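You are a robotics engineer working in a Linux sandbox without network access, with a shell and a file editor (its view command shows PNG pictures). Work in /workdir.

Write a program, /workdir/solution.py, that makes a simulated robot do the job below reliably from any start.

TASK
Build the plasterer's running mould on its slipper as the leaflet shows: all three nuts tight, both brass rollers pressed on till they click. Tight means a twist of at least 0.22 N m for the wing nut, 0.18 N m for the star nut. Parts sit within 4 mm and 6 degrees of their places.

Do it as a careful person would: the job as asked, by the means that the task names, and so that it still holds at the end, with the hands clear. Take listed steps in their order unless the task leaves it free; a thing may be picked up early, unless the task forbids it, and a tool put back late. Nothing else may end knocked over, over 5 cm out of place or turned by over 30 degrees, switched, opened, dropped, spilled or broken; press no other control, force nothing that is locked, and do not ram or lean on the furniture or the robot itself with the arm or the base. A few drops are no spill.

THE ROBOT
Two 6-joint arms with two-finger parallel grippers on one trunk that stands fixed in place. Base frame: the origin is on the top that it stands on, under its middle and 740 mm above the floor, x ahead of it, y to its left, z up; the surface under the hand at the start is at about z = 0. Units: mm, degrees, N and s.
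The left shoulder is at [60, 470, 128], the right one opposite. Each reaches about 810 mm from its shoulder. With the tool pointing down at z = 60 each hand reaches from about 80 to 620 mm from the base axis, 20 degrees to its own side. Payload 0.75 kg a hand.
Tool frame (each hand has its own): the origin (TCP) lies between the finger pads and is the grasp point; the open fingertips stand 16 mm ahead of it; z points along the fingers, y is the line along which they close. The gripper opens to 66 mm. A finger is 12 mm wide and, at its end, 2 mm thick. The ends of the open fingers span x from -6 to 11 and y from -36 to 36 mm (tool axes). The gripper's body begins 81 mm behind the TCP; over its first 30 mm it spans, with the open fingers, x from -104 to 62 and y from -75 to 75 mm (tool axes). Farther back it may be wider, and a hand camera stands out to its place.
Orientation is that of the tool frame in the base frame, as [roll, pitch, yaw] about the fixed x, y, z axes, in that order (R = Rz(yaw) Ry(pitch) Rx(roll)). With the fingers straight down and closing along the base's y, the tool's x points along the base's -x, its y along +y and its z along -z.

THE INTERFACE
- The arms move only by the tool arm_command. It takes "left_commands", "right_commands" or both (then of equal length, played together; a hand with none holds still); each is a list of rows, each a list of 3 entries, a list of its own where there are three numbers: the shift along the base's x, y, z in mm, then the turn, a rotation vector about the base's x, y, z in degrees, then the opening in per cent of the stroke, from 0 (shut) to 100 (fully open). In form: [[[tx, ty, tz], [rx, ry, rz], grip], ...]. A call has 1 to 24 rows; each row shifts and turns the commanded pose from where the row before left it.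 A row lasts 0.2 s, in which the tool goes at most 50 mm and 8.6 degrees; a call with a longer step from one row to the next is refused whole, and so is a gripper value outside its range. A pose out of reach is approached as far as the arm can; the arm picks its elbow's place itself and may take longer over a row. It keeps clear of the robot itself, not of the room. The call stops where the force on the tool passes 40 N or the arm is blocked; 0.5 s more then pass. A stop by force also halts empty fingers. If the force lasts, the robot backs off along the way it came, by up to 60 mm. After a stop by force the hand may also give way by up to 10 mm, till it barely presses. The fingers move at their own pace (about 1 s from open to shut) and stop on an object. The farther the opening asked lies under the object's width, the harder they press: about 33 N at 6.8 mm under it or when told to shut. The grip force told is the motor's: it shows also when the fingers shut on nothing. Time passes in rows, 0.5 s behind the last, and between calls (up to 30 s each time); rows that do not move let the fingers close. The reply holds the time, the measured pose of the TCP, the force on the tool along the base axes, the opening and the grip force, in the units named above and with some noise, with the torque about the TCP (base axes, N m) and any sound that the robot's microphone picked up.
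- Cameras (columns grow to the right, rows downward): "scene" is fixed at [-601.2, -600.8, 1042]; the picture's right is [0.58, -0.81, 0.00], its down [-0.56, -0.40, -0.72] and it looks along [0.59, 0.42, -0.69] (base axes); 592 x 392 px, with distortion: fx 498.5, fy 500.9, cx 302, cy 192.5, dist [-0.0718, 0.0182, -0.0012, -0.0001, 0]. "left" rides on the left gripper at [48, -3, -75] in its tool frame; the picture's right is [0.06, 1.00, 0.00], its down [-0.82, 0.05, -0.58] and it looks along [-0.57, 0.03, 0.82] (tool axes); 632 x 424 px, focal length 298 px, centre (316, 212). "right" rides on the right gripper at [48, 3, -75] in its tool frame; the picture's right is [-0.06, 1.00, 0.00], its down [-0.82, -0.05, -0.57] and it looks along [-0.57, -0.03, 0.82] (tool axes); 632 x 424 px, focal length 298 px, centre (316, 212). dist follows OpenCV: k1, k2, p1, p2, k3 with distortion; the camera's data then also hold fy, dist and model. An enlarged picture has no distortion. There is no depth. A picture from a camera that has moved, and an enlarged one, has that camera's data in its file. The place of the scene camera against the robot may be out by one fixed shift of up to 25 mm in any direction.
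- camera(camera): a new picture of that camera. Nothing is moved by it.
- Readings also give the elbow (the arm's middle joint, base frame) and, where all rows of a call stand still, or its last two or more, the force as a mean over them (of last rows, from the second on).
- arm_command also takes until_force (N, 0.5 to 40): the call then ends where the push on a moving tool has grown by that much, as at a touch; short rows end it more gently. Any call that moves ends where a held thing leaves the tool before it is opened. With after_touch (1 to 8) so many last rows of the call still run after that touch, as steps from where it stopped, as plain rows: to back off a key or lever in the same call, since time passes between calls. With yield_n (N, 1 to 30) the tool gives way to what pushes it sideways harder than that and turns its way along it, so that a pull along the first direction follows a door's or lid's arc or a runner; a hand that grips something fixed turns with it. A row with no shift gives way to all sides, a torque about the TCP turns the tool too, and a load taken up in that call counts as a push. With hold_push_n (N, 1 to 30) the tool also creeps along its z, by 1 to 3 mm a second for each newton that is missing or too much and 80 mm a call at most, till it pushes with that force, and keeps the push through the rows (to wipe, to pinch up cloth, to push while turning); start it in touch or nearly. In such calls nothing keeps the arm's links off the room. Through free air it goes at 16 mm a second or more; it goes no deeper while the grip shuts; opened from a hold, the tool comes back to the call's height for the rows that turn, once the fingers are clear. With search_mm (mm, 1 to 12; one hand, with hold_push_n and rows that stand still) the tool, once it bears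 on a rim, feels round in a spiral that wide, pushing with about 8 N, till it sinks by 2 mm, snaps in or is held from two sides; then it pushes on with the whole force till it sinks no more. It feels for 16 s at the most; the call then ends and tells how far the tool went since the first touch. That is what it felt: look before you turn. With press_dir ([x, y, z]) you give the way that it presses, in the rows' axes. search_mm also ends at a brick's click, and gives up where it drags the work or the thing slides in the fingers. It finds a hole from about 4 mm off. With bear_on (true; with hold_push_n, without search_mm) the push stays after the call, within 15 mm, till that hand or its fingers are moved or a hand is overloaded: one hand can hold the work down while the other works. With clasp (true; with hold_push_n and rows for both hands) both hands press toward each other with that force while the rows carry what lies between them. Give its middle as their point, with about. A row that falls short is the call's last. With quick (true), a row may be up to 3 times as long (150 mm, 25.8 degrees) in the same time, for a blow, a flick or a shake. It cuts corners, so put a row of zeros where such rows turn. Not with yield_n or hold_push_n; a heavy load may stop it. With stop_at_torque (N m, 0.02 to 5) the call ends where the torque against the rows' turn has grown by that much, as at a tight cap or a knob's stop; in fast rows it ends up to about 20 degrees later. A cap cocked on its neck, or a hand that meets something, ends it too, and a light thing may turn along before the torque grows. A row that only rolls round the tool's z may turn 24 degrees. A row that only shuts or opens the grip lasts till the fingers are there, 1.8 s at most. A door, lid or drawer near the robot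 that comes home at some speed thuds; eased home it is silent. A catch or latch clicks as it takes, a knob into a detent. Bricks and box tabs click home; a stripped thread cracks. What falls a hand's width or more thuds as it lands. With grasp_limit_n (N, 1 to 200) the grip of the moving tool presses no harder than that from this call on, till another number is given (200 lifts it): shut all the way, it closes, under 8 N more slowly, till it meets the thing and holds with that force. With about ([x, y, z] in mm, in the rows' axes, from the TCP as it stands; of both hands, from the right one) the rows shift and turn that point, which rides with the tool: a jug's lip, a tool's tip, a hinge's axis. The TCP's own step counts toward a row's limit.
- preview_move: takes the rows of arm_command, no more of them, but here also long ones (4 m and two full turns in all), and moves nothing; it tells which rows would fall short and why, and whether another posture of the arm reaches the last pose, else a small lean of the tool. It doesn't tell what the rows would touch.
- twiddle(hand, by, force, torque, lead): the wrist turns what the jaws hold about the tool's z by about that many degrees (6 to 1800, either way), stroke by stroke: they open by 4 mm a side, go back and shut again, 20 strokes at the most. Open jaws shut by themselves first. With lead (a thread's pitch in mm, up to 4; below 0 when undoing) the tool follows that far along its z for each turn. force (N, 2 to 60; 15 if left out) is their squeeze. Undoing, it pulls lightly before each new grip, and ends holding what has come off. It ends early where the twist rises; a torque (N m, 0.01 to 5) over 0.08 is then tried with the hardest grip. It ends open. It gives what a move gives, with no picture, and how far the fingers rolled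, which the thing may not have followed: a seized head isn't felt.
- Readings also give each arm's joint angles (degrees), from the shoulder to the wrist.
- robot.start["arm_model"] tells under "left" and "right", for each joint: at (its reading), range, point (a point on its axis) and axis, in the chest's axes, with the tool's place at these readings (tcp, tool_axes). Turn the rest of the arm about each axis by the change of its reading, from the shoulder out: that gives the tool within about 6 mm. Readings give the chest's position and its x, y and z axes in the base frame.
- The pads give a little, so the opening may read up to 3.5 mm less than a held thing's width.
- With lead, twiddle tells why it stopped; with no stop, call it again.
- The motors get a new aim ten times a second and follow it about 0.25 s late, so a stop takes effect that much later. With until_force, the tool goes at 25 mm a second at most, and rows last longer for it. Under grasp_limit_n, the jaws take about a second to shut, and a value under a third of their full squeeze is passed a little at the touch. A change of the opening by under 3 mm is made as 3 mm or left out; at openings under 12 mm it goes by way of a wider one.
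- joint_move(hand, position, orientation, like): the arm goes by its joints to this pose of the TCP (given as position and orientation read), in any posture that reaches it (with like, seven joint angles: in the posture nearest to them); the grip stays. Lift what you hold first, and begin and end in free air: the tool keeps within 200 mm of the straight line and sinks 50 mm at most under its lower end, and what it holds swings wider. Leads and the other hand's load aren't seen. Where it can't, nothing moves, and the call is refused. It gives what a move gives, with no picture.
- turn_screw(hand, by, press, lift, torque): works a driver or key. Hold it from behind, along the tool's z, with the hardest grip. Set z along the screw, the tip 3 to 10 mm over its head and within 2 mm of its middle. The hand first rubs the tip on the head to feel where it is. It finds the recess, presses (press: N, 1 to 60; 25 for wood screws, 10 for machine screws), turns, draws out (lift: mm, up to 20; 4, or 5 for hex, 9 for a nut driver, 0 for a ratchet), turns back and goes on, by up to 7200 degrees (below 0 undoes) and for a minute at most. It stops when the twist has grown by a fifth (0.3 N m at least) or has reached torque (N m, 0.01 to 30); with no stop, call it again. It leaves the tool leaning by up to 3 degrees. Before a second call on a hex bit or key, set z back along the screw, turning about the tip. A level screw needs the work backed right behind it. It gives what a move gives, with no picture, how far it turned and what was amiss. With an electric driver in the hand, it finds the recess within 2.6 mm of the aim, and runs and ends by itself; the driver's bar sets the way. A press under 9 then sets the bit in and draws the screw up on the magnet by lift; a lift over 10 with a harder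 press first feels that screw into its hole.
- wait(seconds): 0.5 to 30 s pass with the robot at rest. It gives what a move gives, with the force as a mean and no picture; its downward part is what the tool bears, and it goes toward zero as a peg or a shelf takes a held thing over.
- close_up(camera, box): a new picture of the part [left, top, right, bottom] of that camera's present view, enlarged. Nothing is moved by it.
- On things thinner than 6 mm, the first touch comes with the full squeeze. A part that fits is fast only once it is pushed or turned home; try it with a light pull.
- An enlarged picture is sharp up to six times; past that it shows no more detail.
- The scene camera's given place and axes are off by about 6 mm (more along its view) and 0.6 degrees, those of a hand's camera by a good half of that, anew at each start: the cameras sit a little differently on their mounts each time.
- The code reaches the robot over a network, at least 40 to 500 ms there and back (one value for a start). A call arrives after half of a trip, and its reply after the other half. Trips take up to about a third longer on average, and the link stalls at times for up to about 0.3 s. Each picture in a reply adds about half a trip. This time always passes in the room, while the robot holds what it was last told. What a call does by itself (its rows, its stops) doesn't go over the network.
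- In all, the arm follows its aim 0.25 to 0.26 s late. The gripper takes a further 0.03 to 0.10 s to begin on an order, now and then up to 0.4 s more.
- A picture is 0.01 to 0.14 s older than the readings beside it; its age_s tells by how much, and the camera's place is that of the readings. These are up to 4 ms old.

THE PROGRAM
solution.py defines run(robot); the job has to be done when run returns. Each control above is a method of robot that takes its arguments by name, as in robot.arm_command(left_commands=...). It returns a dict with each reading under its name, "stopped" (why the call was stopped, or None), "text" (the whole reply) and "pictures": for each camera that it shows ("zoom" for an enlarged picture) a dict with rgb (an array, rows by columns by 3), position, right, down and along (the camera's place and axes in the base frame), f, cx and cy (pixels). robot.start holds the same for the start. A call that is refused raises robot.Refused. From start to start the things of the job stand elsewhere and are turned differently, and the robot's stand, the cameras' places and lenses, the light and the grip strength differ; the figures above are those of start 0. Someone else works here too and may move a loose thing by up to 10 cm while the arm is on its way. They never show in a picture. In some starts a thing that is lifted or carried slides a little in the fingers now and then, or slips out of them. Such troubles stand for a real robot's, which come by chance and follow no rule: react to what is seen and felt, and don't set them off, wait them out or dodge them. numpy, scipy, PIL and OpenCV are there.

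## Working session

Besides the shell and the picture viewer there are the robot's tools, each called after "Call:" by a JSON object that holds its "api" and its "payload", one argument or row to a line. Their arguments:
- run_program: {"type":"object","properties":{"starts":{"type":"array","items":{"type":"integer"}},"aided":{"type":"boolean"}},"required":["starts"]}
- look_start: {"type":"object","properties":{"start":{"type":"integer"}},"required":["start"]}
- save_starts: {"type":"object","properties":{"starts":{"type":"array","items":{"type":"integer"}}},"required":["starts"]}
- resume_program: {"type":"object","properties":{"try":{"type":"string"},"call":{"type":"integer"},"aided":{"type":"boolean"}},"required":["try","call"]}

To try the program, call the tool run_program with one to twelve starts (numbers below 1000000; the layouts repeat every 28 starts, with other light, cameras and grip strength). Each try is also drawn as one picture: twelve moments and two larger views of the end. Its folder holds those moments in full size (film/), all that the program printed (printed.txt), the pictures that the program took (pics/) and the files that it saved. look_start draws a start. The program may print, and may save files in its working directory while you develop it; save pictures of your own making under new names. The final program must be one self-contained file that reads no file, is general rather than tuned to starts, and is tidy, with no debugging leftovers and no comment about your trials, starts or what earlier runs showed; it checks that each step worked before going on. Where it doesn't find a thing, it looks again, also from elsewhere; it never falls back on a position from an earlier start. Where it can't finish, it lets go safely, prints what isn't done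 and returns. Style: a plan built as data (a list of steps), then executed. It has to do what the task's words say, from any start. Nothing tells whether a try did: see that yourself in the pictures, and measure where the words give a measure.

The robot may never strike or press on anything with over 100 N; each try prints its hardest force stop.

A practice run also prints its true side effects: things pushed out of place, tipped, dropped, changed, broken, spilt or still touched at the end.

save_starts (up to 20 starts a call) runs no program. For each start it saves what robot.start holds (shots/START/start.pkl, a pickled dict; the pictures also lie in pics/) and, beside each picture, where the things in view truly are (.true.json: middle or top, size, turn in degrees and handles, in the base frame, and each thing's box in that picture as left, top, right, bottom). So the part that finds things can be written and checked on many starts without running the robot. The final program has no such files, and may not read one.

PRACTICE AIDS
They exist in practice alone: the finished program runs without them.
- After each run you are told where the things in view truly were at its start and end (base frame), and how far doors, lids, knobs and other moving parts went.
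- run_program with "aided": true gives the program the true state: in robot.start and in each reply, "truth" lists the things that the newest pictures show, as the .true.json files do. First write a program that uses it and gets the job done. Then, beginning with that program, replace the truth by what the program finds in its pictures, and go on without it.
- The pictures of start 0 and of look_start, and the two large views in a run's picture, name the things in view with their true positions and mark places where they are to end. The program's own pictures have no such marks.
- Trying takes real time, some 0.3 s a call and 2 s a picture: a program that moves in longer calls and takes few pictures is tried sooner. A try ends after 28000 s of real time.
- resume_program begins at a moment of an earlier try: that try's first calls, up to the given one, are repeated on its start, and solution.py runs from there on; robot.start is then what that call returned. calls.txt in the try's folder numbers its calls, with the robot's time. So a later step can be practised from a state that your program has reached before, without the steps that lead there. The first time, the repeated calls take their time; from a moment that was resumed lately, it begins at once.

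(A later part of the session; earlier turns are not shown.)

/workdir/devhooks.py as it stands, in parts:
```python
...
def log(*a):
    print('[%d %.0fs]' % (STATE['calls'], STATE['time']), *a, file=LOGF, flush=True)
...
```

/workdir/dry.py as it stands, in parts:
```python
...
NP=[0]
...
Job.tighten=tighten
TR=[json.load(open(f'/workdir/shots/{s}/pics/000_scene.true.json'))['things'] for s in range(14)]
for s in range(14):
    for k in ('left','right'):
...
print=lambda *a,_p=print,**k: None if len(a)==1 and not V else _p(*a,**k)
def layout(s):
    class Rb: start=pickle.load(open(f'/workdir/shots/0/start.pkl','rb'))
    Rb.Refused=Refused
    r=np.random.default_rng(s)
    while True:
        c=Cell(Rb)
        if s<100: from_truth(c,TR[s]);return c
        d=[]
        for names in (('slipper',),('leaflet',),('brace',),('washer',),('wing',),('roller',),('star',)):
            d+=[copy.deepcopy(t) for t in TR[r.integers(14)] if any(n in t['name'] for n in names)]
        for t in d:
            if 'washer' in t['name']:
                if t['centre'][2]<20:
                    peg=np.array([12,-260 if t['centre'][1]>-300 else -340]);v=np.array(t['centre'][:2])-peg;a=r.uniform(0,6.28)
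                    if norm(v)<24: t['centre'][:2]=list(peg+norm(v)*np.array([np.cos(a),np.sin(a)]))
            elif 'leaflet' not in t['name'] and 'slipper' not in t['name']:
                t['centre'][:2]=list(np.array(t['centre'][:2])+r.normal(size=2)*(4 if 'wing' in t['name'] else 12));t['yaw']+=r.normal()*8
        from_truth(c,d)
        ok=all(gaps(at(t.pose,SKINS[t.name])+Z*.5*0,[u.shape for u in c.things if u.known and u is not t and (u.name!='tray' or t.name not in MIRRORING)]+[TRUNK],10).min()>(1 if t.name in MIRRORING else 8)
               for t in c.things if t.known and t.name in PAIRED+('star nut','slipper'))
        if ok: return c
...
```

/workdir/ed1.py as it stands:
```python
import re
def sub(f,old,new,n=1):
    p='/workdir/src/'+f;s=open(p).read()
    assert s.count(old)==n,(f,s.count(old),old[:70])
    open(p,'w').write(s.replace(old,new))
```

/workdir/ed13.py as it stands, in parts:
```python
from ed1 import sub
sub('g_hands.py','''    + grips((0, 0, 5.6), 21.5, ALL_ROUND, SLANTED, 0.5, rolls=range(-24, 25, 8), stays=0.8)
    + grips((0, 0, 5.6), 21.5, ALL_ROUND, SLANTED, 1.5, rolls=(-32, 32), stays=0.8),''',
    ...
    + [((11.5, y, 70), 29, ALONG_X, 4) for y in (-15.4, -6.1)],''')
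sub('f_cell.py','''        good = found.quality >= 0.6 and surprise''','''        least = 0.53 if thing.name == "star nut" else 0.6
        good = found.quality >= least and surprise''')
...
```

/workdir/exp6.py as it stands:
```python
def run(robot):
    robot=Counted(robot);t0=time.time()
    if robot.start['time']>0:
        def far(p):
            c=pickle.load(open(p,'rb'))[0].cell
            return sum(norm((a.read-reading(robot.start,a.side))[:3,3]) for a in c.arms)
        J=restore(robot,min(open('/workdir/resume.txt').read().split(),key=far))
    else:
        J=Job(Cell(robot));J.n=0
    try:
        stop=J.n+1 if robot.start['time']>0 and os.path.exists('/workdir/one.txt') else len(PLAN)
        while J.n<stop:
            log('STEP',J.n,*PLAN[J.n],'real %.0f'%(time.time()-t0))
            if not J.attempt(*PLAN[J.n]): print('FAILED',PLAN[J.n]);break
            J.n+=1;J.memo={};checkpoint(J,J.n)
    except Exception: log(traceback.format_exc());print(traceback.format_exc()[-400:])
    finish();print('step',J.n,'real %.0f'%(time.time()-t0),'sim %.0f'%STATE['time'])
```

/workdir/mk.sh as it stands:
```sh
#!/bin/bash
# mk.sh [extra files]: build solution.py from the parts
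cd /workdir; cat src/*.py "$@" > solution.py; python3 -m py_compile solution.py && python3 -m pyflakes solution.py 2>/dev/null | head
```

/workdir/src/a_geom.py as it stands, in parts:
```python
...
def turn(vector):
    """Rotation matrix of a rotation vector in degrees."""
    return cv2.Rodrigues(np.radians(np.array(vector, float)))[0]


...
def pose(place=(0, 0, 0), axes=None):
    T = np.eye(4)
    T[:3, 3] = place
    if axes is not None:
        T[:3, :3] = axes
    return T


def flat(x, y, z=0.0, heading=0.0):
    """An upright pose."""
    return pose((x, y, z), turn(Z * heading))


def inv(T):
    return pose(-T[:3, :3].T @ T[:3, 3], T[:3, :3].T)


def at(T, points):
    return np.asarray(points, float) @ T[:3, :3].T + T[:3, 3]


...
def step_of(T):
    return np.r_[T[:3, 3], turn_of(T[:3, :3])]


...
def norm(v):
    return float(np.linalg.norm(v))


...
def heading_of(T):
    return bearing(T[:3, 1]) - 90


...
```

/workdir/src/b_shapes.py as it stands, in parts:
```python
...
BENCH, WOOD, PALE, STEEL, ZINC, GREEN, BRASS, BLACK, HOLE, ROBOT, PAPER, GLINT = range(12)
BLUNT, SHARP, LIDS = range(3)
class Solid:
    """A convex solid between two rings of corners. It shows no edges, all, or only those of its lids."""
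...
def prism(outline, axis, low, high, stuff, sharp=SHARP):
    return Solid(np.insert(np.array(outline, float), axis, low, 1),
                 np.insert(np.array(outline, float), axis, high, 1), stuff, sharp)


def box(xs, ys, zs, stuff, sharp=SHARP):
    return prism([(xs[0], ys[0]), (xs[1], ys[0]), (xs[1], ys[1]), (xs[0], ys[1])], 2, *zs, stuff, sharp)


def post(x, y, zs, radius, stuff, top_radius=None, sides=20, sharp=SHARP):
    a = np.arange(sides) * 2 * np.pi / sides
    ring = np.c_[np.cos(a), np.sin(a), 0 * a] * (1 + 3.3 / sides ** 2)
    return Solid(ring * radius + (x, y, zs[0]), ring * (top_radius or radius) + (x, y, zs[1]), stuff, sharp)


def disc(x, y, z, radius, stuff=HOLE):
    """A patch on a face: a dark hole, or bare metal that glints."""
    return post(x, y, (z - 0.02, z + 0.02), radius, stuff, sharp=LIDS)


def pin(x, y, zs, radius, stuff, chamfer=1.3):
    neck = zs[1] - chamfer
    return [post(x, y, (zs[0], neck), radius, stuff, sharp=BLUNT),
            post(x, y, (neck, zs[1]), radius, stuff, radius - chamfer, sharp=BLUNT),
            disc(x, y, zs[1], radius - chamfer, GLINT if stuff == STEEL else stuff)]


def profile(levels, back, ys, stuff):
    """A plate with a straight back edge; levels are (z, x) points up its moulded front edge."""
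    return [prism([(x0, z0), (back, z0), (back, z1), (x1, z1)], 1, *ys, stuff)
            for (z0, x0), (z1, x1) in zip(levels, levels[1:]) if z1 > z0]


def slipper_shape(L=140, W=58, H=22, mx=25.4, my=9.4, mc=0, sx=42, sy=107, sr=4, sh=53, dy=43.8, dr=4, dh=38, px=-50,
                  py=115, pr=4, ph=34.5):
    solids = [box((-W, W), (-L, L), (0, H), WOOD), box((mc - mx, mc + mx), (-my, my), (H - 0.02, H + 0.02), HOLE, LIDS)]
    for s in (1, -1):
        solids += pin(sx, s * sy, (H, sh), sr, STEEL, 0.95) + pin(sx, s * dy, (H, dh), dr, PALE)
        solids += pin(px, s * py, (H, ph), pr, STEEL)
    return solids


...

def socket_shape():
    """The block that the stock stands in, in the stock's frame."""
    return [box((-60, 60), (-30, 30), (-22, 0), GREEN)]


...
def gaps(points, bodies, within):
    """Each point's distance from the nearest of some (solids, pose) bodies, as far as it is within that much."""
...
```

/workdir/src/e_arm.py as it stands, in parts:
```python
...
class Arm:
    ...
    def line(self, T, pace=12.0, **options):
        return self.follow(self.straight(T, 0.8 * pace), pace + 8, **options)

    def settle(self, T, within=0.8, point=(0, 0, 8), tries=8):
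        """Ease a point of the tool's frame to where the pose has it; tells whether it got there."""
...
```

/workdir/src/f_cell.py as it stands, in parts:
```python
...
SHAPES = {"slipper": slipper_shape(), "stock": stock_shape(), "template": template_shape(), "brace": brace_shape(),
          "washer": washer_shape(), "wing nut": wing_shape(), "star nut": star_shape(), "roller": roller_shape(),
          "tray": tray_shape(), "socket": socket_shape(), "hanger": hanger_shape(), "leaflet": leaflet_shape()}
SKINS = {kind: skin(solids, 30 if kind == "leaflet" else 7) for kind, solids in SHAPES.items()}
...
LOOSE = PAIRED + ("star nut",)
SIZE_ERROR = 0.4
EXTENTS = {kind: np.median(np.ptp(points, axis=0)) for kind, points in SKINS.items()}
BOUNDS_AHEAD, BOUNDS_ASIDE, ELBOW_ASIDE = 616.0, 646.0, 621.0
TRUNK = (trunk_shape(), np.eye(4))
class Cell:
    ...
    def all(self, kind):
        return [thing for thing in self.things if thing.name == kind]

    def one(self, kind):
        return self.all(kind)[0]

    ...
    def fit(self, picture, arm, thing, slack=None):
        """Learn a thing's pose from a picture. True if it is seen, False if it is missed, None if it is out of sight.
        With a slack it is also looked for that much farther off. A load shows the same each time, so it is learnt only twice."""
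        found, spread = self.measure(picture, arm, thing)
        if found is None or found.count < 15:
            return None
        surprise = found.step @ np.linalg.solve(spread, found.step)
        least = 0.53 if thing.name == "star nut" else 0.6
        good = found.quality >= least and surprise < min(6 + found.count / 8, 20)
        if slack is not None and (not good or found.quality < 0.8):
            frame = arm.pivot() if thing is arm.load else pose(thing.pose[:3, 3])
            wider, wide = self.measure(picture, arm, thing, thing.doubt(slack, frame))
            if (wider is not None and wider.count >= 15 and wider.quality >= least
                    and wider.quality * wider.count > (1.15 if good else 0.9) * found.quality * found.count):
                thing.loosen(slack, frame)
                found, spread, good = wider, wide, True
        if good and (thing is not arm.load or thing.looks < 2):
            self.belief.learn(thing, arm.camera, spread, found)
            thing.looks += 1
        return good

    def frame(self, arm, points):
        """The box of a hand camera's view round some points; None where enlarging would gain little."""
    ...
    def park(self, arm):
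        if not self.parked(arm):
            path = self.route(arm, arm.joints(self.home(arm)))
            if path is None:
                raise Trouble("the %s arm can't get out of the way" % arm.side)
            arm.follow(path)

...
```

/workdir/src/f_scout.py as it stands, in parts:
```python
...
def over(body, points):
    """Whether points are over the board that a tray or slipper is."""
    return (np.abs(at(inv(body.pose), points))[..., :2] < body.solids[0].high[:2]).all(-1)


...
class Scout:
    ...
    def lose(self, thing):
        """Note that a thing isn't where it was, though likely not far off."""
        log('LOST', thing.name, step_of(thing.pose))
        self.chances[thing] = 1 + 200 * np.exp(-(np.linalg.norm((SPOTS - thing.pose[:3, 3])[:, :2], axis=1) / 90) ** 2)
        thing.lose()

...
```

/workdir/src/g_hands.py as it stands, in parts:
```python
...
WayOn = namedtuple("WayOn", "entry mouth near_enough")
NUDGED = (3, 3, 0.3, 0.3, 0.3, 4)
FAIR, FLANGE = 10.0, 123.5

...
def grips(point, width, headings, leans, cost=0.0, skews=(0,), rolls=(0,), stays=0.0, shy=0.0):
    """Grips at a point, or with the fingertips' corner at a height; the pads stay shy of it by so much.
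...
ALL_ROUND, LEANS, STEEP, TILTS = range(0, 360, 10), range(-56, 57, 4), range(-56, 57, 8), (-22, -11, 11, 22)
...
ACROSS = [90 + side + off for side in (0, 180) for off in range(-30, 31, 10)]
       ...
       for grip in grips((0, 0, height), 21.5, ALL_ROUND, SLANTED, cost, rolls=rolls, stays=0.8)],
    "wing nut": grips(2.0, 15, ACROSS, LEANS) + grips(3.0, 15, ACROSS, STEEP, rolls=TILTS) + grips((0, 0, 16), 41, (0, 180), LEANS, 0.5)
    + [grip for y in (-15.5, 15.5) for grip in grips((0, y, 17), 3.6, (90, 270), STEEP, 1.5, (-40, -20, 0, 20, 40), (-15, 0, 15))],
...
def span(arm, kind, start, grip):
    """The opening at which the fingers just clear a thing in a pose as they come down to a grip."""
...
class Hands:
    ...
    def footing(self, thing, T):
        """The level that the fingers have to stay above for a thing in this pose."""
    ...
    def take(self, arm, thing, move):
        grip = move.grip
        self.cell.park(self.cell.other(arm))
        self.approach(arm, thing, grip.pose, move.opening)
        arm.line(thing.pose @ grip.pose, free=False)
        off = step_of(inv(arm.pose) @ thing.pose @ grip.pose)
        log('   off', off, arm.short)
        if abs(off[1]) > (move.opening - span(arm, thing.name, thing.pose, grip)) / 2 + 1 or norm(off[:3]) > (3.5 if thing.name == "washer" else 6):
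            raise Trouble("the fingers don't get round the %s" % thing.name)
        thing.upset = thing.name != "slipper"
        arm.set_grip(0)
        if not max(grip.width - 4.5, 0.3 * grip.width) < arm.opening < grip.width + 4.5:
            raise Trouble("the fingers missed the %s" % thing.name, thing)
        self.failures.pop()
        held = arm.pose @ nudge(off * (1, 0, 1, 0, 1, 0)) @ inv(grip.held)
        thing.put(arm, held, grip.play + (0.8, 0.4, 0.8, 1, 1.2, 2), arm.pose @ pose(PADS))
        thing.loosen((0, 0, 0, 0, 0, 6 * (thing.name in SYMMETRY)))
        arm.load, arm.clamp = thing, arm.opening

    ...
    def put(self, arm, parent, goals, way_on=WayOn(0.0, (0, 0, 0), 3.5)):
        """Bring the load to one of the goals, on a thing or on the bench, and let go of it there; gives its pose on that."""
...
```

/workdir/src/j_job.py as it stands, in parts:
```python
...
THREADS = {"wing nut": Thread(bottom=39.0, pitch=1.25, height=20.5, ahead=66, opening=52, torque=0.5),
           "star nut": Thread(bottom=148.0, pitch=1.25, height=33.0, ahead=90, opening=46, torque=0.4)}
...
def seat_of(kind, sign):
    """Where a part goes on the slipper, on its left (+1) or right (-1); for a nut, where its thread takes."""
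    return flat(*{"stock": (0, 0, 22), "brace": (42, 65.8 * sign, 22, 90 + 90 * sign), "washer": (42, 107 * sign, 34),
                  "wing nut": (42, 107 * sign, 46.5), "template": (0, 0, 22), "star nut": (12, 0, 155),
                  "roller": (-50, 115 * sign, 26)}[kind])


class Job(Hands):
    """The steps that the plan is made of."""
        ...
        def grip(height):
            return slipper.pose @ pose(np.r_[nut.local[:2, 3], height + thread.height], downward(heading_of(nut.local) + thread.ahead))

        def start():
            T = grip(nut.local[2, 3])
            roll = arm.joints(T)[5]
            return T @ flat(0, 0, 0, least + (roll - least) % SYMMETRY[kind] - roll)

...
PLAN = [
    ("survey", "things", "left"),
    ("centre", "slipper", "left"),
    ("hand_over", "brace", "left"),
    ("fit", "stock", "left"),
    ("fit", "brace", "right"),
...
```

```bash
cd /workdir && cat > ed14.py <<'EOF'
from ed1 import sub
import re
# --- takes from the stock's top
sub('g_hands.py','''"wing nut": grips(2.0, 15, ACROSS, LEANS) + grips(3.0, 15, ACROSS, STEEP, rolls=TILTS)''','''"wing nut": grips(3.0, 15, ACROSS, LEANS) + grips(3.5, 15, ACROSS, STEEP, rolls=TILTS)''')
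sub('g_hands.py','''        arm.line(thing.pose @ grip.pose, free=False)
        off = step_of(inv(arm.pose) @ thing.pose @ grip.pose)
        log('   off', off, arm.short)
        if abs(off[1]) > (move.opening - span(arm, thing.name, thing.pose, grip)) / 2 + 1 or norm(off[:3]) > (3.5 if thing.name == "washer" else 6):
''','''        arm.line(thing.pose @ grip.pose, free=False)
        if self.footing(thing, thing.pose) > 100:
            arm.settle(thing.pose @ grip.pose, 0.6, tries=3)
        off = step_of(inv(arm.pose) @ thing.pose @ grip.pose)
        log('   off', off, arm.short)
        leeway = (move.opening - span(arm, thing.name, thing.pose, grip)) / 2 + 1
        if abs(off[1]) > leeway or norm(off[:3]) > (3.5 if thing.name == "washer" else 6):
''')
sub('g_hands.py','''        if not max(grip.width - 4.5, 0.3 * grip.width) < arm.opening < grip.width + 4.5:
''','''        widest = grip.width + (1.5 if thing.name == "wing nut" else 4.5)
        if not max(grip.width - 4.5, 0.3 * grip.width) < arm.opening < widest:
''')
sub('f_cell.py','''        least = 0.53 if thing.name == "star nut" else 0.6
        good = found.quality >= least and surprise < min(6 + found.count / 8, 20)
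''','''        least = 0.53 if thing.name == "star nut" else 0.6
        good = found.quality >= least and surprise < min(6 + found.count / 8, 20)
        if thing.name == "slipper" and found.quality < 0.5 and found.count > 60 and thing is not arm.load:
            slack, least = SHOVED, 0.7
''')
sub('f_cell.py','''SIZE_ERROR = 0.4
''','''SIZE_ERROR = 0.4
NUDGED, SHOVED = (3, 3, 0.3, 0.3, 0.3, 4), (6, 6, 0.3, 0.3, 0.3, 5)
''')
sub('g_hands.py','''NUDGED = (3, 3, 0.3, 0.3, 0.3, 4)
''','')

# --- shapes, written out
p='src/b_shapes.py';s=open(p).read()
a=s.index('def slipper_shape');b=s.index('def socket_shape')
s=s[:a]+'''def slipper_shape():
    """The board with its mortise and, on each side, a stud, a dowel and a roller pin."""
    solids = [box((-58, 58), (-140, 140), (0, 22), WOOD), box((-25.4, 25.4), (-9.4, 9.4), (21.98, 22.02), HOLE, LIDS)]
    for side in (1, -1):
        solids += pin(42, side * 107, (22, 53), 4, STEEL, 0.95) + pin(42, side * 43.8, (22, 38), 4, PALE)
        solids += pin(-50, side * 115, (22, 34.5), 4, STEEL)
    return solids


def stock_shape():
    """The moulded plate with a tenon below and a stud on top."""
    levels = [(0, -55), (17.2, -55), (17.2, -36), (27.5, -36), (29, -26), (36, -14), (48, -5), (61, -1), (82.3, 0),
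              (82.3, -14), (93, -17), (101, -27), (102.3, -37), (102.3, -55), (124.5, -55)]
    tenon = [box((-25, 25), (-9, 9), (-16, 0), WOOD), box((-23, 23), (-7, 7), (-18, -16), WOOD, BLUNT)]
    return profile(levels, 55, (-9, 9), WOOD) + tenon + pin(12, 0, (124.5, 140), 3.0, STEEL, 0.9)


def template_shape():
    """The zinc sheet with its tab and the flange that it hangs by, in the stock's frame."""
    levels = [(0, -55), (16, -55), (16, -40), (26, -40), (28, -28), (34, -17), (46, -8), (60, -4), (79.7, -3),
              (79.7, -17), (91, -21), (98, -29), (99.5, -39), (99.5, -55), (126, -55)]
    tab, flange = box((-55, -30), (-12, -9.5), (126, 149), ZINC), box((-4, 26), (-9.5, 9), (123.5, 126), ZINC)
    return profile(levels, 26, (-12, -9.5), ZINC) + [tab, flange, disc(12, 0, 126, 4)]


def brace_shape():
    """A foot with two holes, an upright and a strut."""
    strut = prism([(-15.6, 11.6), (3.6, 11.6), (42.5, 68), (42.5, 94.9)], 0, -7.9, 7.9, WOOD)
    return [box((-14, 14), (-56, 56), (0, 11.6), WOOD), box((-7.9, 7.9), (42.5, 56), (11.6, 95), WOOD), strut,
            disc(0, 22.1, 11.6, 4.5), disc(0, -41.1, 11.6, 4.5)]


def washer_shape():
    return [post(0, 0, (0, 5), 11.25, STEEL, sides=24, sharp=LIDS), disc(0, 0, 5, 5, GLINT), disc(0, 0, 0, 5, GLINT)]


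def wing_shape():
    wing = np.array([(6.6, 0.8), (20.87, 13.74), (21.07, 18.63), (19.24, 22.8), (12.6, 21.8), (6.6, 11.5)])
    hub = [post(0, 0, (0, 11.1), 7.74, STEEL, 7.94, sides=24), disc(0, 0, 11.1, 4.3, GLINT)]
    return hub + [prism(wing * (side, 1), 0, -1.9, 1.9, STEEL) for side in (1, -1)]


def star_shape():
    """A knob of six lobes with a chamfered top, on a stem."""
    lobes = np.radians(np.arange(0, 360, 60))
    knob = [post(11.25 * np.cos(a), 11.25 * np.sin(a), (17, 27.3), 5.75, BLACK, sides=14) for a in lobes]
    knob += [post(0, 0, (17, 27.3), 14.35, BLACK)]
    rims = [solid.corners[len(solid.corners) // 2:] for solid in knob]
    chamfers = [Solid(rim, rim * (14.5 / 17, 14.5 / 17, 29 / 27.3), BLACK) for rim in rims]
    stem = [post(0, 0, (0, 14.5), 7.7, BLACK), post(0, 0, (14.5, 17), 7.7, BLACK, 14.35), disc(0, 0, 0, 4)]
    return knob + chamfers + stem


def roller_shape():
    return [post(0, 0, (0, 15.8), 12, BRASS, sides=28), post(0, 0, (15.8, 17.8), 12, BRASS, 8, sides=28),
            disc(0, 0, 0, 4.6)]


def tray_shape():
    """The board with the two pegs for the washers."""
    solids = [box((-60, 60), (-75, 75), (0, 8), GREEN)]
    for y in (40, -40):
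        solids += [post(-28, y, (8, 18), 7.5, GREEN, sharp=BLUNT)] + pin(-28, y, (18, 24), 3, STEEL)
    return solids


'''+s[b:]
open(p,'w').write(s)
EOF
python3 ed14.py && cat > t66.py <<'EOF'
import glob,numpy as np
def load(d):
    g={'log':lambda *a:None}
    exec(''.join(open(f).read() for f in sorted(glob.glob(d+'/*.py'))[:6]),g);return g
A,B=load('old/src_038'),load('src')
for k in A['SHAPES']:
    a,b=A['SHAPES'][k],B['SHAPES'][k]
    print(k,len(a)==len(b),max(np.abs(x.corners-y.corners).max() for x,y in zip(a,b))<1e-9,all((x.stuff,x.sharp)==(y.stuff,y.sharp) for x,y in zip(a,b)),end='; ')
EOF
python3 t66.py; cat src/*.py | grep -v "^ *log(" | awk '{n=length($0); if(n>120)a++; if(n>130)b++; if(n>140)c++} END{print a,b,c,NR}'; python3 -c "import black" ; python3 -c "import pycodestyle"; python3 -c "import pyflakes; print('pyflakes')"
```

```text
slipper True True True; stock True True True; template True True True; brace True True True; washer True True True; wing nut True True True; star nut True True True; roller True True True; tray True True True; socket True True True; hanger True True True; leaflet True True True; 78 25 4 2386Traceback (most recent call last):
  File "<string>", line 1, in <module>
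    import black
ModuleNotFoundError: No module named 'black'
Traceback (most recent call last):
  File "<string>", line 1, in <module>
    import pycodestyle
ModuleNotFoundError: No module named 'pycodestyle'
Traceback (most recent call last):
  File "<string>", line 1, in <module>
    import pyflakes; print('pyflakes')
    ^^^^^^^^^^^^^^^
ModuleNotFoundError: No module named 'pyflakes'
```

```bash
cd /workdir && grep -H "TROUBLE" runs/03[0-58]_start*/log.txt runs/02[5-9]_start*/log.txt 2>/dev/null | grep -v "038_start18" | sed -E 's/runs.([0-9]+)_start([0-9]+).log.txt:\[([0-9]+) [0-9]+s\] TROUBLE (.*)/\4|\1_\2/' | sort | awk -F'|' '{a[$1]=a[$1]" "$2; n[$1]++} END{for(k in a) print n[k], k":", substr(a[k],1,150)}' | sort -rn | head -30
```

```text
13 the right hand can't get at the roller:  031_57 031_57 031_57 031_57 031_57 031_57 035_65 035_65 035_65 035_65 035_65 035_65 035_65
12 the left hand can't get at the washer:  031_62 031_62 031_62 031_62 031_62 031_62 035_68 035_68 035_68 035_68 035_68 035_68
7 the template can't be found:  035_90 035_90 035_90 035_90 035_90 035_90 035_90
4 the roller isn't where it was:  031_56 034_57 035_65 038_17
4 the fingers don't get round the washer:  035_68 035_68 035_90 035_90
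3 the wing nut doesn't go on:  031_60 031_60 031_60
3 the star nut isn't where it was:  035_64 035_64 038_23
2 the wing nut isn't where it was:  035_84 038_20
2 the stock doesn't go on:  031_60 031_60
2 the slipper isn't in the middle:  031_60 035_87
1 there is too little room at the roller:  031_59
1 the wing nut slipped out of the fingers:  035_66
1 the washer isn't where it was:  031_60
1 the washer doesn't sit right:  035_88
1 the template slipped out of the fingers:  035_90
1 the roller can't be found:  031_56
1 the left arm was held up on its way:  031_61
1 the brace slipped out of the fingers:  038_23
1 the brace isn't where it was:  031_56
1 the brace doesn't go on:  031_59
```

```bash
cd /workdir && ./mk.sh devhooks.py exp6.py; cat dry2.py; sed -n '70,200p' dry.py; cat off.py; grep -h -A12 "TROUBLE the \(roller\|star nut\|wing nut\|washer\|brace\) isn't where it was" runs/03[0-58]_start*/log.txt | grep LOST | wc -l; for f in runs/03[0-58]_start*/log.txt; do grep -h "LOST\|FOUND" $f | awk '/LOST/{l=$0; next} l{print l " -> " $0; l=""}' | sed 's/\.[0-9]*//g; s/  */ /g; s/\[ /[/g' | sed -E 's/\[[0-9]+ [0-9]+s\] //g; s/\[([-0-9]+) ([-0-9]+) ([-0-9]+)[^]]*\]/(\1,\2,\3)/g' | sed "s|^|${f:5:12} |"; done | grep -v "start18\|start90\|leaflet"
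```

```text
# dry2.py kind n seed: fallen parts
src=open('dry.py').read();exec(src[:src.rindex("if __name__")])
kind={'wing':'wing nut','star':'star nut'}.get(sys.argv[1],sys.argv[1])
for s in range(int(sys.argv[3]),int(sys.argv[3])+int(sys.argv[2])):
    NP[0]=0;OUT=[];t0=time.time();c=layout(s%14);J=Job(c);r=np.random.default_rng(s);J.slipper.put(None,flat(208,-3),np.zeros(6))
    for a in c.arms: c.park(a)
    steps=[p for p in PLAN if p[0]=='fit'];n=r.choice([k for k,p in enumerate(steps) if p[1]==kind])
    for _,k,side in steps[:n]:
        t=[t for t in c.all(k) if t not in J.fitted.values()][0];sg=1 if side=='left' else -1;T=seat_of(k,sg)
        if k in THREADS: T[2,3]=THREADS[k].bottom
        t.put(J.slipper,J.slipper.pose@T,np.zeros(6));J.fitted[k,sg]=t
    left=[t for t in c.all(kind) if t not in J.fitted.values()];t=left[0];t.upset=True;t.lose()
    for u in left[1:]: u.placed=False
    J.scout.map_relief()
    lo,hi={'stock':((130,-30),(300,260)),'template':((40,0),(300,330)),'brace':((170,-300),(340,150)),'wing nut':((60,-280),(320,100)),'star nut':((20,-20),(320,300)),'roller':((20,-120),(320,300))}[kind]
    while True:
        pl=np.r_[r.uniform(lo,hi),r.uniform(-180,180),r.integers(1,len(LIES[kind]))];T=J.scout.stances(t,pl[None])[0];low=at(T,SKINS[kind])[:,2].min()
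        bodies=[b.shape for b in c.things if b.known]+[TRUNK]
        if gaps(at(T,SKINS[kind])+Z,bodies,1).min()>0 and (low<1 or abs(low-22)<1 and over(J.slipper,at(T,SKINS[kind].mean(0)))): break
    t.put(None,T,np.zeros(6));ok=False
    try: getattr(J,'fit')(kind,getattr(c,steps[n][2]));ok=True
    except Trouble as e: OUT.append('!!%s'%e)
    except Exception: OUT.append(traceback.format_exc())
    print(s,kind,steps[n][2][0],pl.round(),'z%d'%low,'%.0fs'%(time.time()-t0),'OK' if ok else 'FAIL',' '.join(OUT)[:400],flush=True)
    if not ok:
        for a in c.arms:
            J.memo={};cnt=np.zeros(4,int);lv=J.footing(t,t.pose);best=[]
            for g in (RIGHTING[kind] if fallen(kind,t.pose) else GRIPS[kind]):
                U=t.pose@g.pose
                if slant(U)==np.inf: continue
                cnt[0]+=1
                if J.strain(a,U)==np.inf: continue
                cnt[1]+=1;op=min(span(a,kind,t.pose,g)+4,OPEN)
                if J.crowding(a,U,op,t,lv)==np.inf: continue
                cnt[2]+=1
                if J.hindrance(a,U,op)<np.inf: cnt[3]+=1;best.append(round(float(np.degrees(np.arccos(g.pose[2,2]*-1)))))
            print('     ',a.side,'slant,reach,room,free',cnt,'pose',step_of(t.pose).round(),'angles from top',sorted(set(best)),[len(J.free_spots(t,a))],flush=True)
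                    peg=np.array([12,-260 if t['centre'][1]>-300 else -340]);v=np.array(t['centre'][:2])-peg;a=r.uniform(0,6.28)
                    if norm(v)<24: t['centre'][:2]=list(peg+norm(v)*np.array([np.cos(a),np.sin(a)]))
            elif 'leaflet' not in t['name'] and 'slipper' not in t['name']:
                t['centre'][:2]=list(np.array(t['centre'][:2])+r.normal(size=2)*(4 if 'wing' in t['name'] else 12));t['yaw']+=r.normal()*8
        from_truth(c,d)
        ok=all(gaps(at(t.pose,SKINS[t.name])+Z*.5*0,[u.shape for u in c.things if u.known and u is not t and (u.name!='tray' or t.name not in MIRRORING)]+[TRUNK],10).min()>(1 if t.name in MIRRORING else 8)
               for t in c.things if t.known and t.name in PAIRED+('star nut','slipper'))
        if ok: return c
if __name__=='__main__':
  for s in map(int,sys.argv[1:]):
    NP[0]=0;OUT=[];t0=time.time();c=layout(s);J=Job(c)
    for t in c.things:
        if not t.known: OUT.append('nt:'+t.name)
    try:
        for n,step in enumerate(PLAN):
            if V: print('STEP',step)
            if not J.attempt(*step): OUT.append('FAILED %s'%(step,));break
    except Exception: OUT.append(traceback.format_exc())
    print(s,'%.0fs'%(time.time()-t0),'np',NP[0],' '.join(OUT),flush=True)
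# offline helpers: exec(open('off.py').read())
import os,glob,json,pickle,sys
os.environ['OMP_NUM_THREADS']='1'
exec(''.join(open(f).read() for f in sorted(glob.glob('/workdir/src/*.py'))))
from PIL import Image
np.set_printoptions(precision=2, suppress=True, linewidth=200)
rng=np.random.default_rng(0)
def load_pic(path):
    d=json.load(open(path[:-4]+'.json'));d['rgb']=np.array(Image.open(path).convert('RGB'));return Picture(d)
def run_pics(run):
    calls=[int(l.split()[0]) for l in open(run+'/calls.txt') if l.split()[-1] in('camera','close_up')]
    files=[f for f in sorted(glob.glob(run+'/pics/*.png'),key=lambda f:int(os.path.basename(f).split('_')[0])) if not os.path.basename(f).startswith('000')]
    return dict(zip(calls[-len(files):],files))
def others_of(f):
    op,links=f['arm2']
    return [(SHAPES[n],T) for n,T in f['others']]+[(finger_shape(op),links[0]),(HAND,links[0]),(LINK,links[1]),(LINK,links[2]),TRUNK,(finger_shape(f['opening']),f['tool'])]
def overlay(pic,cam,body,others,im=None):
    im=pic.rgb.copy() if im is None else im
    o=Outline(pic,cam,body,others,5)
    if len(o.points):
        off,w=find_edges(pic,o,3)
        for p,a,b in zip(o.pixels,off,w): cv2.circle(im,tuple(int(v) for v in np.round(p*8)),7,(0,255,255) if b>.25 and abs(a)<1.2 else (255,0,255),-1,cv2.LINE_AA,3)
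    return im
_m = sys.modules['devmod'] = type(sys)('devmod')
for _k, _v in list(globals().items()):
    if isinstance(_v, type) and _v.__module__ == __name__: setattr(_m, _k, _v)
def log(*a): print(*a)
def load_ck(path):
    obj,n=pickle.load(open(path,'rb'));cell=obj if isinstance(obj,Cell) else obj.cell
    for t in cell.things: t.solids=SHAPES[t.name]
    for a in cell.arms: a.fingers.solids = finger_shape(a.opening)
    return obj
Cell.reaches=lambda s,a,T: True
def truth_cell(s):
    class Rb: start=pickle.load(open(f'/workdir/shots/{s}/start.pkl','rb'))
    c=Cell(Rb);d=json.load(open(f'/workdir/shots/{s}/pics/000_scene.true.json'))['things']
    src=open('/workdir/devhooks.py').read();exec(src[src.index('def from_truth'):src.index('def checkpoint')],globals());from_truth(c,d);return c
12
031_start56/ LOST brace (155,-270,0) -> FOUND brace (383,-304,-0)
031_start56/ LOST roller (38,147,0) -> FOUND roller (-13,121,-0)
031_start60/ LOST washer (20,-340,14) -> FOUND washer (20,-340,14)
034_start57/ LOST roller (-39,195,0) -> FOUND roller (-7,132,-0)
035_start64/ LOST star nut (-38,207,-0) -> FOUND star nut (-37,206,-0)
035_start64/ LOST star nut (-37,206,-0) -> FOUND star nut (-37,207,-0)
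035_start65/ LOST roller (28,178,-0) -> FOUND roller (-54,133,-0)
035_start66/ LOST wing nut (164,-145,116) -> FOUND wing nut (137,-189,-0)
035_start84/ LOST wing nut (79,-340,8) -> FOUND wing nut (39,-257,8)
038_start17/ LOST roller (45,199,0) -> FOUND roller (4,143,0)
038_start20/ LOST wing nut (290,-259,0) -> FOUND wing nut (278,-160,-0)
038_start22/ LOST washer (20,-343,18) -> FOUND washer (19,-342,17)
038_start23/ LOST brace (196,71,52) -> FOUND brace (197,68,23)
038_start23/ LOST star nut (43,311,-0) -> FOUND star nut (114,331,-0)
```

Call:
{"api": "save_starts", "payload": {
  "starts": [14,15,16,17,18,19,20,21,22,23,24,25]
}}

```text
shots/14: start.pkl, pics/000_scene.true.json, pics/000_right.true.json, pics/000_left.true.json
shots/15: start.pkl, pics/000_scene.true.json, pics/000_right.true.json, pics/000_left.true.json
shots/16: start.pkl, pics/000_scene.true.json, pics/000_right.true.json, pics/000_left.true.json
shots/17: start.pkl, pics/000_scene.true.json, pics/000_right.true.json, pics/000_left.true.json
shots/18: start.pkl, pics/000_scene.true.json, pics/000_right.true.json, pics/000_left.true.json
shots/19: start.pkl, pics/000_scene.true.json, pics/000_right.true.json, pics/000_left.true.json
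shots/20: start.pkl, pics/000_scene.true.json, pics/000_right.true.json, pics/000_left.true.json
shots/21: start.pkl, pics/000_scene.true.json, pics/000_right.true.json, pics/000_left.true.json
shots/22: start.pkl, pics/000_scene.true.json, pics/000_right.true.json, pics/000_left.true.json
shots/23: start.pkl, pics/000_scene.true.json, pics/000_right.true.json, pics/000_left.true.json
shots/24: start.pkl, pics/000_scene.true.json, pics/000_right.true.json, pics/000_left.true.json
shots/25: start.pkl, pics/000_scene.true.json, pics/000_right.true.json, pics/000_left.true.json
```

```bash
cd /workdir && sed -i 's/for s in range(14)\]/for s in range(26)]/; s/^for s in range(14):/for s in range(26):/; s/TR\[r.integers(14)\]/TR[r.integers(26)]/' dry.py && cat > dry3.py <<'EOF'
# dry3.py kind n seed: parts moved by the other person
src=open('dry.py').read();exec(src[:src.rindex("if __name__")])
kind={'wing':'wing nut','star':'star nut'}.get(sys.argv[1],sys.argv[1])
for s in range(int(sys.argv[3]),int(sys.argv[3])+int(sys.argv[2])):
    NP[0]=0;OUT=[];t0=time.time();c=layout(s%26);J=Job(c);r=np.random.default_rng(s);J.slipper.put(None,flat(195 if kind in('roller','star nut') else 208,-3),np.zeros(6))
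    if not all(t.known for t in c.all(kind)): continue
    for a in c.arms: c.park(a)
    steps=[p for p in PLAN if p[0]=='fit'];ns=[k for k,p in enumerate(steps) if p[1]==kind];n=ns[0]
    for _,k,side in steps[:n]:
        t=[t for t in c.all(k) if t not in J.fitted.values()][0];sg=1 if side=='left' else -1;T=seat_of(k,sg)
        if k in THREADS: T[2,3]=THREADS[k].bottom
        t.put(J.slipper,J.slipper.pose@T,np.zeros(6));J.fitted[k,sg]=t
    t=c.all(kind)[r.integers(len(c.all(kind)))];p0=t.pose[:3,3];t.lose();bodies=[b.shape for b in c.things if b.known]+[TRUNK];tray=c.one('tray')
    while True:
        p=p0+turn(Z*r.uniform(0,360))@X*r.uniform(55,100);on=[over(tray,p+turn(Z*a)@X*11) for a in range(0,360,45)]
        T=flat(p[0],p[1],8*all(on),r.uniform(-180,180) if kind!='brace' else heading_of(t.pose)+r.normal()*15)
        if any(on)==all(on) and p[0]>-65 and gaps(at(T,SKINS[kind]),[b for b in bodies if b[0] is not SHAPES['tray'] or not all(on)],12).min()>10: break
    t.put(None,T,np.zeros(6));ok=False
    try:
        for k in ns: J.fit(kind,getattr(c,steps[k][2]))
        ok=True
    except Trouble as e: OUT.append('!!%s'%e)
    except Exception: OUT.append(traceback.format_exc())
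    print(s,kind,p.round()[:2],'%.0fs'%(time.time()-t0),'OK' if ok else 'FAIL',' '.join(OUT)[:300],flush=True)
EOF
(timeout 500 python3 dry3.py roller 40 0 > d1.txt 2>&1 & (timeout 200 python3 dry3.py star 26 0; timeout 300 python3 dry3.py wing 20 0) > d2.txt 2>&1; wait); for f in d1 d2; do grep -c OK $f.txt; grep -v OK $f.txt; grep OK $f.txt | grep -E " (1[0-9]|[2-9][0-9])\.[0-9]"; done
```

```text
35
2 roller [-29. 372.] 11s FAIL roll 3.6 !!the right hand can't get at the roller
14 roller [-64. 154.] 10s FAIL roll 4.1 !!the right hand can't get at the roller
16 roller [-60.  89.] 19s FAIL !!the left hand can't get at the roller
18 roller [ 97. 167.] 11s FAIL roll 2.9 !!the right hand can't get at the roller
35 roller [-63. 204.] 13s OK roll 2.8 [l roll>237,-3,146 16.8] roll 2.8
45
11 star nut [ 81. 308.] 1s FAIL star 3.2 !!the left arm has no clear way
10 wing nut [  15. -338.] 26s OK wing 3.4 [r wing>250,-3,146 10.9] wing 2.9
```

```bash
cd /workdir; (python3 dry.py 18 > d1.txt 2>&1 & python3 dry.py 14 > d2.txt 2>&1; wait; cat d1.txt d2.txt | cut -c1-600); cat t63.py | head -30
```

```text
18 112s np 143 [r brac>198,72,22 2.9] stoc 2.5 brac 2.5 brac 2.6 wash 3.7 [r wash>250,-3,146 9.1] wash 2.8 wing 3.2 w192 [r wing>250,-3,146 4.5] wing 2.6 w192 temp 2.7 star 3.3 w336 roll 2.7 press 1.3 !!the right hand can't get at the roller !!the right hand can't get at the roller !!the right hand can't get at the roller !!the right hand can't get at the roller !!the right hand can't get at the roller !!the right hand can't get at the roller !!the right hand can't get at the roller !!the right hand can't get at the roller !!the right hand can't get at the roller !!the right hand can't get at 
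14 36s np 224 [r brac>197,71,22 2.9] stoc 2.5 brac 2.5 brac 2.6 wash 3.6 [r wash>249,-4,146 8.3] wash 2.8 wing 3.0 w192 [r wing>249,-4,146 3.9] wing 2.6 w192 temp 2.7 star 2.8 w336 roll 4.1 press 1.3 [l roll>249,-4,146 7.0] roll 2.6 press 1.3
src=open('dry.py').read();exec(src[:src.rindex("if __name__")])
from collections import Counter
class Rb: Refused=Refused
def why(J,a,t,goals):
    J.memo={};lv=J.footing(t,t.pose);cnt=Counter();ok=[]
    for g in grips_between(t.name,t.pose,goals):
        U=t.pose@g.pose
        if J.strain(a,U)==np.inf: cnt['reach']+=1;continue
        op=min(span(a,t.name,t.pose,g)+4,OPEN)
        if overhang(U,op,lv)>.6: cnt['overhang']+=1;continue
        if J.crowding(a,U,op,t,lv)==np.inf:
            hit=[b.name for b in J.cell.things if b.known and b is not t and J.cell.room(a,[a.joints(moved(U,way_up(a,U)*h)) for h in (0,6,15,30)],[([s for s in b.solids if at(b.pose,s.corners)[:,2].max()>lv+2] or b.solids[:1],b.pose)],op,within=16,floor=-16)[:2].__sub__((.7,4)).min()<0]
            cnt['crowd '+','.join(hit)]+=1;continue
        h=J.hindrance(a,U,op)
        if h==np.inf: cnt['hinder']+=1;continue
        e=min(J.ending(a,G@g.held,g.width,t,J.footing(t,goals[0])) for G in goals)
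        ok.append((round(g.cost+J.strain(a,U)+J.crowding(a,U,op,t,lv)+h+e+1,1),*np.round([g.cost,J.strain(a,U),J.crowding(a,U,op,t,lv),h,e],1).tolist(),'lean %.0f roll %.0f'%(tilt_of(U@pose(axes=turn(X*180))),np.degrees(np.arcsin(U[2,1]))),a.joints(U).round().tolist()))
    print(t.name,t.pose[:3,3].round(),dict(cnt),len(ok));[print('    ',*o) for o in sorted(ok)[:3]]
if __name__=='__main__':
    J=load_ck(sys.argv[1]);c=J.cell;c.robot=Rb;a=c.right;OUT=[]
    print('errors',a.errors.round(1))
    if os.environ.get('W'): [t.put(None,flat(290,-260-50*k),np.zeros(6)) for k,t in enumerate(c.all('wing nut'))]
    for t in c.all('washer')+c.all('wing nut'):
        if t.parent is None and t.known: why(J,a,t,[flat(280,-260,0,h) for h in ALL_ROUND])
    J.memo={}
    if len(sys.argv)>2: print(J.fit("washer",c.left),OUT)
```

```bash
cd /workdir; python3 - <<'EOF'
import pickle
s=pickle.load(open('shots/18/start.pkl','rb'))
for j in s['arm_model']['left']['joints'] if 'joints' in s['arm_model']['left'] else s['arm_model']['left']: print(j)
EOF
```

```text
at
range
point
axis
slides
tcp
tool_axes
```

```bash
cd /workdir && python3 - <<'EOF'
import pickle,numpy as np
s=pickle.load(open('shots/18/start.pkl','rb'))
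m=s['arm_model']['left']
for k in ('at','range','slides'): print(k,m[k])
EOF
grep -rh "preview" runs/0{0,1}[0-9]_start*/printed.txt 2>/dev/null | cut -c1-300 | sort | uniq | head -20; grep -rl "76" runs/00*/printed.txt | head
```

```text
at [0.18, -3.84, 0.0, 99.24, -0.1, 85.42, 0.1]
range [[-175.0, 175.0], [-104.0, 70.0], [0.0, 0.0], [2.0, 178.0], [-175.0, 175.0], [-105.0, 126.0], [-175.0, 175.0]]
slides [False, False, False, False, False, False, False]
runs/002_start0/printed.txt
runs/003_start2/printed.txt
runs/004_start2/printed.txt
runs/008_start0/printed.txt
```

View /workdir/shots/18/pics/000_scene.png

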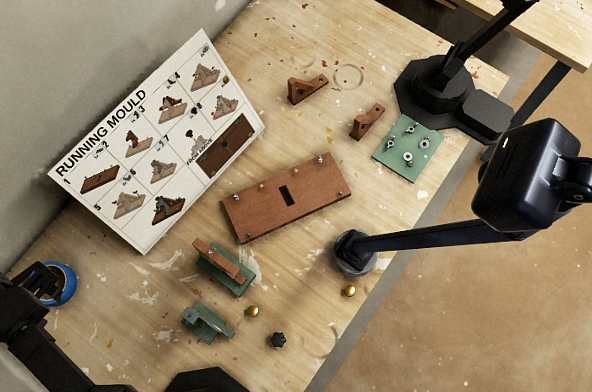

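```bash
cd /workdir && for r in 002_start0 003_start2 004_start2 008_start0; do echo "=== $r"; grep -i "76\.\|short\|itself\|posture" runs/$r/printed.txt | cut -c1-330 | head -9; done; ls *.py | tr '\n' ' '
```

```text
=== 002_start0
{'position': array([-601.2, -600.8, 1042. ]), 'right': array([ 0.5812, -0.8138,  0.    ]), 'down': array([-0.5612, -0.4008, -0.7241]), 'along': array([ 0.5893,  0.4209, -0.6897]), 'f': 1776.6, 'cx': 589.7, 'cy': 222.7, 'age_s': 0.075, 'rgb': (393, 592, 3)}
=== 003_start2
left go [230. 150. 290.] err [1.1 3.  0.6] [-0.1  0.8 -0. ] F [-1.8, 3.7, -3.0] J [61.3, 1.7, 0.0, 76.0, 0.7, 102.7, -28.7] None [] 5.8
left go [200.  50. 290.] err [-0.3  1.1 -2.1] [  1.  -10.4  -0.8] F [-1.8, 5.6, -3.3] J [76.2, 17.7, 0.0, 55.1, -10.6, 105.3, 72.4] None [] 12.9
right go [ 100. -280.  150.] err [ 7.5 -5.7  1.9] [-0.2 -0.4 -0. ] F [0.2, -0.2, 1.1] J [76.1, -30.8, 0.0, 133.2, -0.4, 77.6, 76.1] None [] 19.9
right go [150. -50. 150.] err [ 5.6 -9.6 -1.6] [-0.1  0.3 -0.1] F [-0.7, -4.3, -1.3] J [76.7, 13.5, 0.0, 87.6, 0.3, 79.2, -13.2] None [] 25.7
right go [150.  50. 150.] err [   6.  -108.3   -1.2] [-0.1  0.3 -0.1] F [-0.2, -4.6, -0.8] J [76.7, 13.7, 0.0, 87.3, 0.3, 79.3, -13.2] None [] 26.6
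right hand would fall short: row 1 (row 1: the arm would meet the robot's body; short by 128.0 mm and 0.0 degrees; no clear posture reaches the last pose from here; it does with the tool turned by [0.0, 15.0, 0.0] degrees about the base axes)
=== 004_start2
left settle [ 90 220 230] err [ 37.1 -15.2   2.3] [  1.   -0.6 -12.2] [76.4, -15.7, 0.0, 105.9, -0.9, 90.6, 84.1] None
left settle [ 90 220 230] err [30.  -9.2  9.5] [ 0.7  0.6 28.1] [76.5, -17.1, 0.0, 105.8, 0.6, 92.0, 104.6] None
left settle [ 10 240 230] err [109.9 -29.1   9.4] [ 1.200e+00 -1.000e-01  1.181e+02] [76.5, -17.1, 0.0, 105.8, 0.7, 92.0, 104.6] None
left settle [  0 230 100] err [119.9 -19.  139.3] [ 1.200e+00 -1.000e-01  1.181e+02] [76.5, -17.1, 0.0, 105.8, 0.7, 92.0, 104.6] None
left settle [ 10 240 230] err [109.8 -28.9   9.2] [ 1.200e+00 -1.000e-01  1.181e+02] [76.5, -17.2, 0.0, 105.9, 0.7, 92.0, 104.6] None
right settle [  60 -270  150] err [ 46.3 -15.    2.7] [ -0.3  -0.9 -60.1] [76.7, -30.4, 0.0, 132.9, -0.7, 78.1, 46.9] None
right settle [  55 -275   70] err [ 51.2 -10.1  82.6] [ -0.3  -0.9 -59.3] [76.7, -30.4, 0.0, 132.9, -0.7, 78.1, 46.2] None
right settle [  50 -270   70] err [ 56.1 -15.2  82.6] [-0.9 -0.3 30.7] [76.7, -30.4, 0.0, 132.9, -0.7, 78.1, 46.2] None
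right settle [ 100 -250  180] err [  5.9 -35.1 -27.5] [-0.9 -0.3 30.6] [76.8, -30.4, 0.0, 132.9, -0.7, 78.1, 46.3] None
=== 008_start0
left 78 left hand would fall short: row 1 (row 1: the arm would meet the robot's body; short by 7.0 mm and 1.0 degrees; no clear posture reaches the last pose from here; it does with the tool turned by [-3.0, 15.0, 0.0] degrees about the 
left 90 left hand would fall short: row 1 (row 1: the arm would meet the robot's body; short by 71.0 mm and 14.0 degrees; no clear posture reaches the last pose from here; it does with the tool turned by [0.0, 30.0, -1.0] degrees about th
left 105 left hand would fall short: row 1 (row 1: the arm would meet the robot's body; short by 140.0 mm and 29.0 degrees; no clear posture reaches the last pose from here)
left -80 left hand would fall short: row 1 (row 1: the arm would meet the robot's body; short by 73.0 mm and 14.0 degrees; no clear posture reaches the last pose from here; it does with the tool turned by [5.0, 30.0, 1.0] degrees about the
left -100 left hand would fall short: row 1 (row 1: the arm would meet the robot's body; short by 156.0 mm and 32.0 degrees; no clear posture reaches the last pose from here)
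left -140 left hand would fall short: row 1 (row 1: the arm would meet the robot's body; short by 260.0 mm and 63.0 degrees; no clear posture reaches the last pose from here)
left r 80 left hand would fall short: row 1 (row 1: the arm would meet the robot's body; short by 125.0 mm and 0.0 degrees; no clear posture reaches the last pose from here; it does with the tool turned by [0.0, 30.0, 0.0] degrees about the
left r 120 left hand would fall short: row 1 (row 1: the arm would meet the robot's body; short by 73.0 mm and 0.0 degrees; no clear posture reaches the last pose from here; it does with the tool turned by [0.0, 15.0, 0.0] degrees about the 
left r 160 left hand would fall short: row 1 (row 1: the arm would meet the robot's body; short by 15.0 mm and 0.0 degrees; no clear posture reaches the last pose from here; it does with the tool turned by [-15.0, 0.0, 0.0] degrees about the
an1.py an2.py an3.py an4.py batch.py dev.py dev2.py devhooks.py drops.py dry.py dry2.py dry3.py ed1.py ed10.py ed11.py ed12.py ed13.py ed14.py ed2.py ed3.py ed4.py ed5.py ed6.py ed7.py ed8.py ed9.py em0.py em1.py exp1.py exp2.py exp3.py exp4.py exp5.py exp6.py exp7.py exp8.py exp9.py fr.py held.py ins.py lay.py lib0.py lib1.py mont.py off.py ov.py plot.py prep.py probe1.py prof.py reg.py sf.py sf2.py shapefit.py solution.py sv.py t1.py t10.py t11.py t12.py t13.py t14.py t15.py t16.py t17.py t18.py t19.py t2.py t20.py t21.py t22.py t23.py t24.py t25.py t26.py t27.py t28.py t29.py t3.py t30.py t31.py t32.py t33.py t34.py t35.py t36.py t37.py t38.py t39.py t4.py t40.py t41.py t42.py t43.py t44.py t45.py t46.py t47.py t48.py t49.py t5.py t50.py t51.py t52.py t6.py t60.py t61.py t62.py t63.py t64.py t65.py t66.py t7.py t8.py t9.py wide.py 
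```

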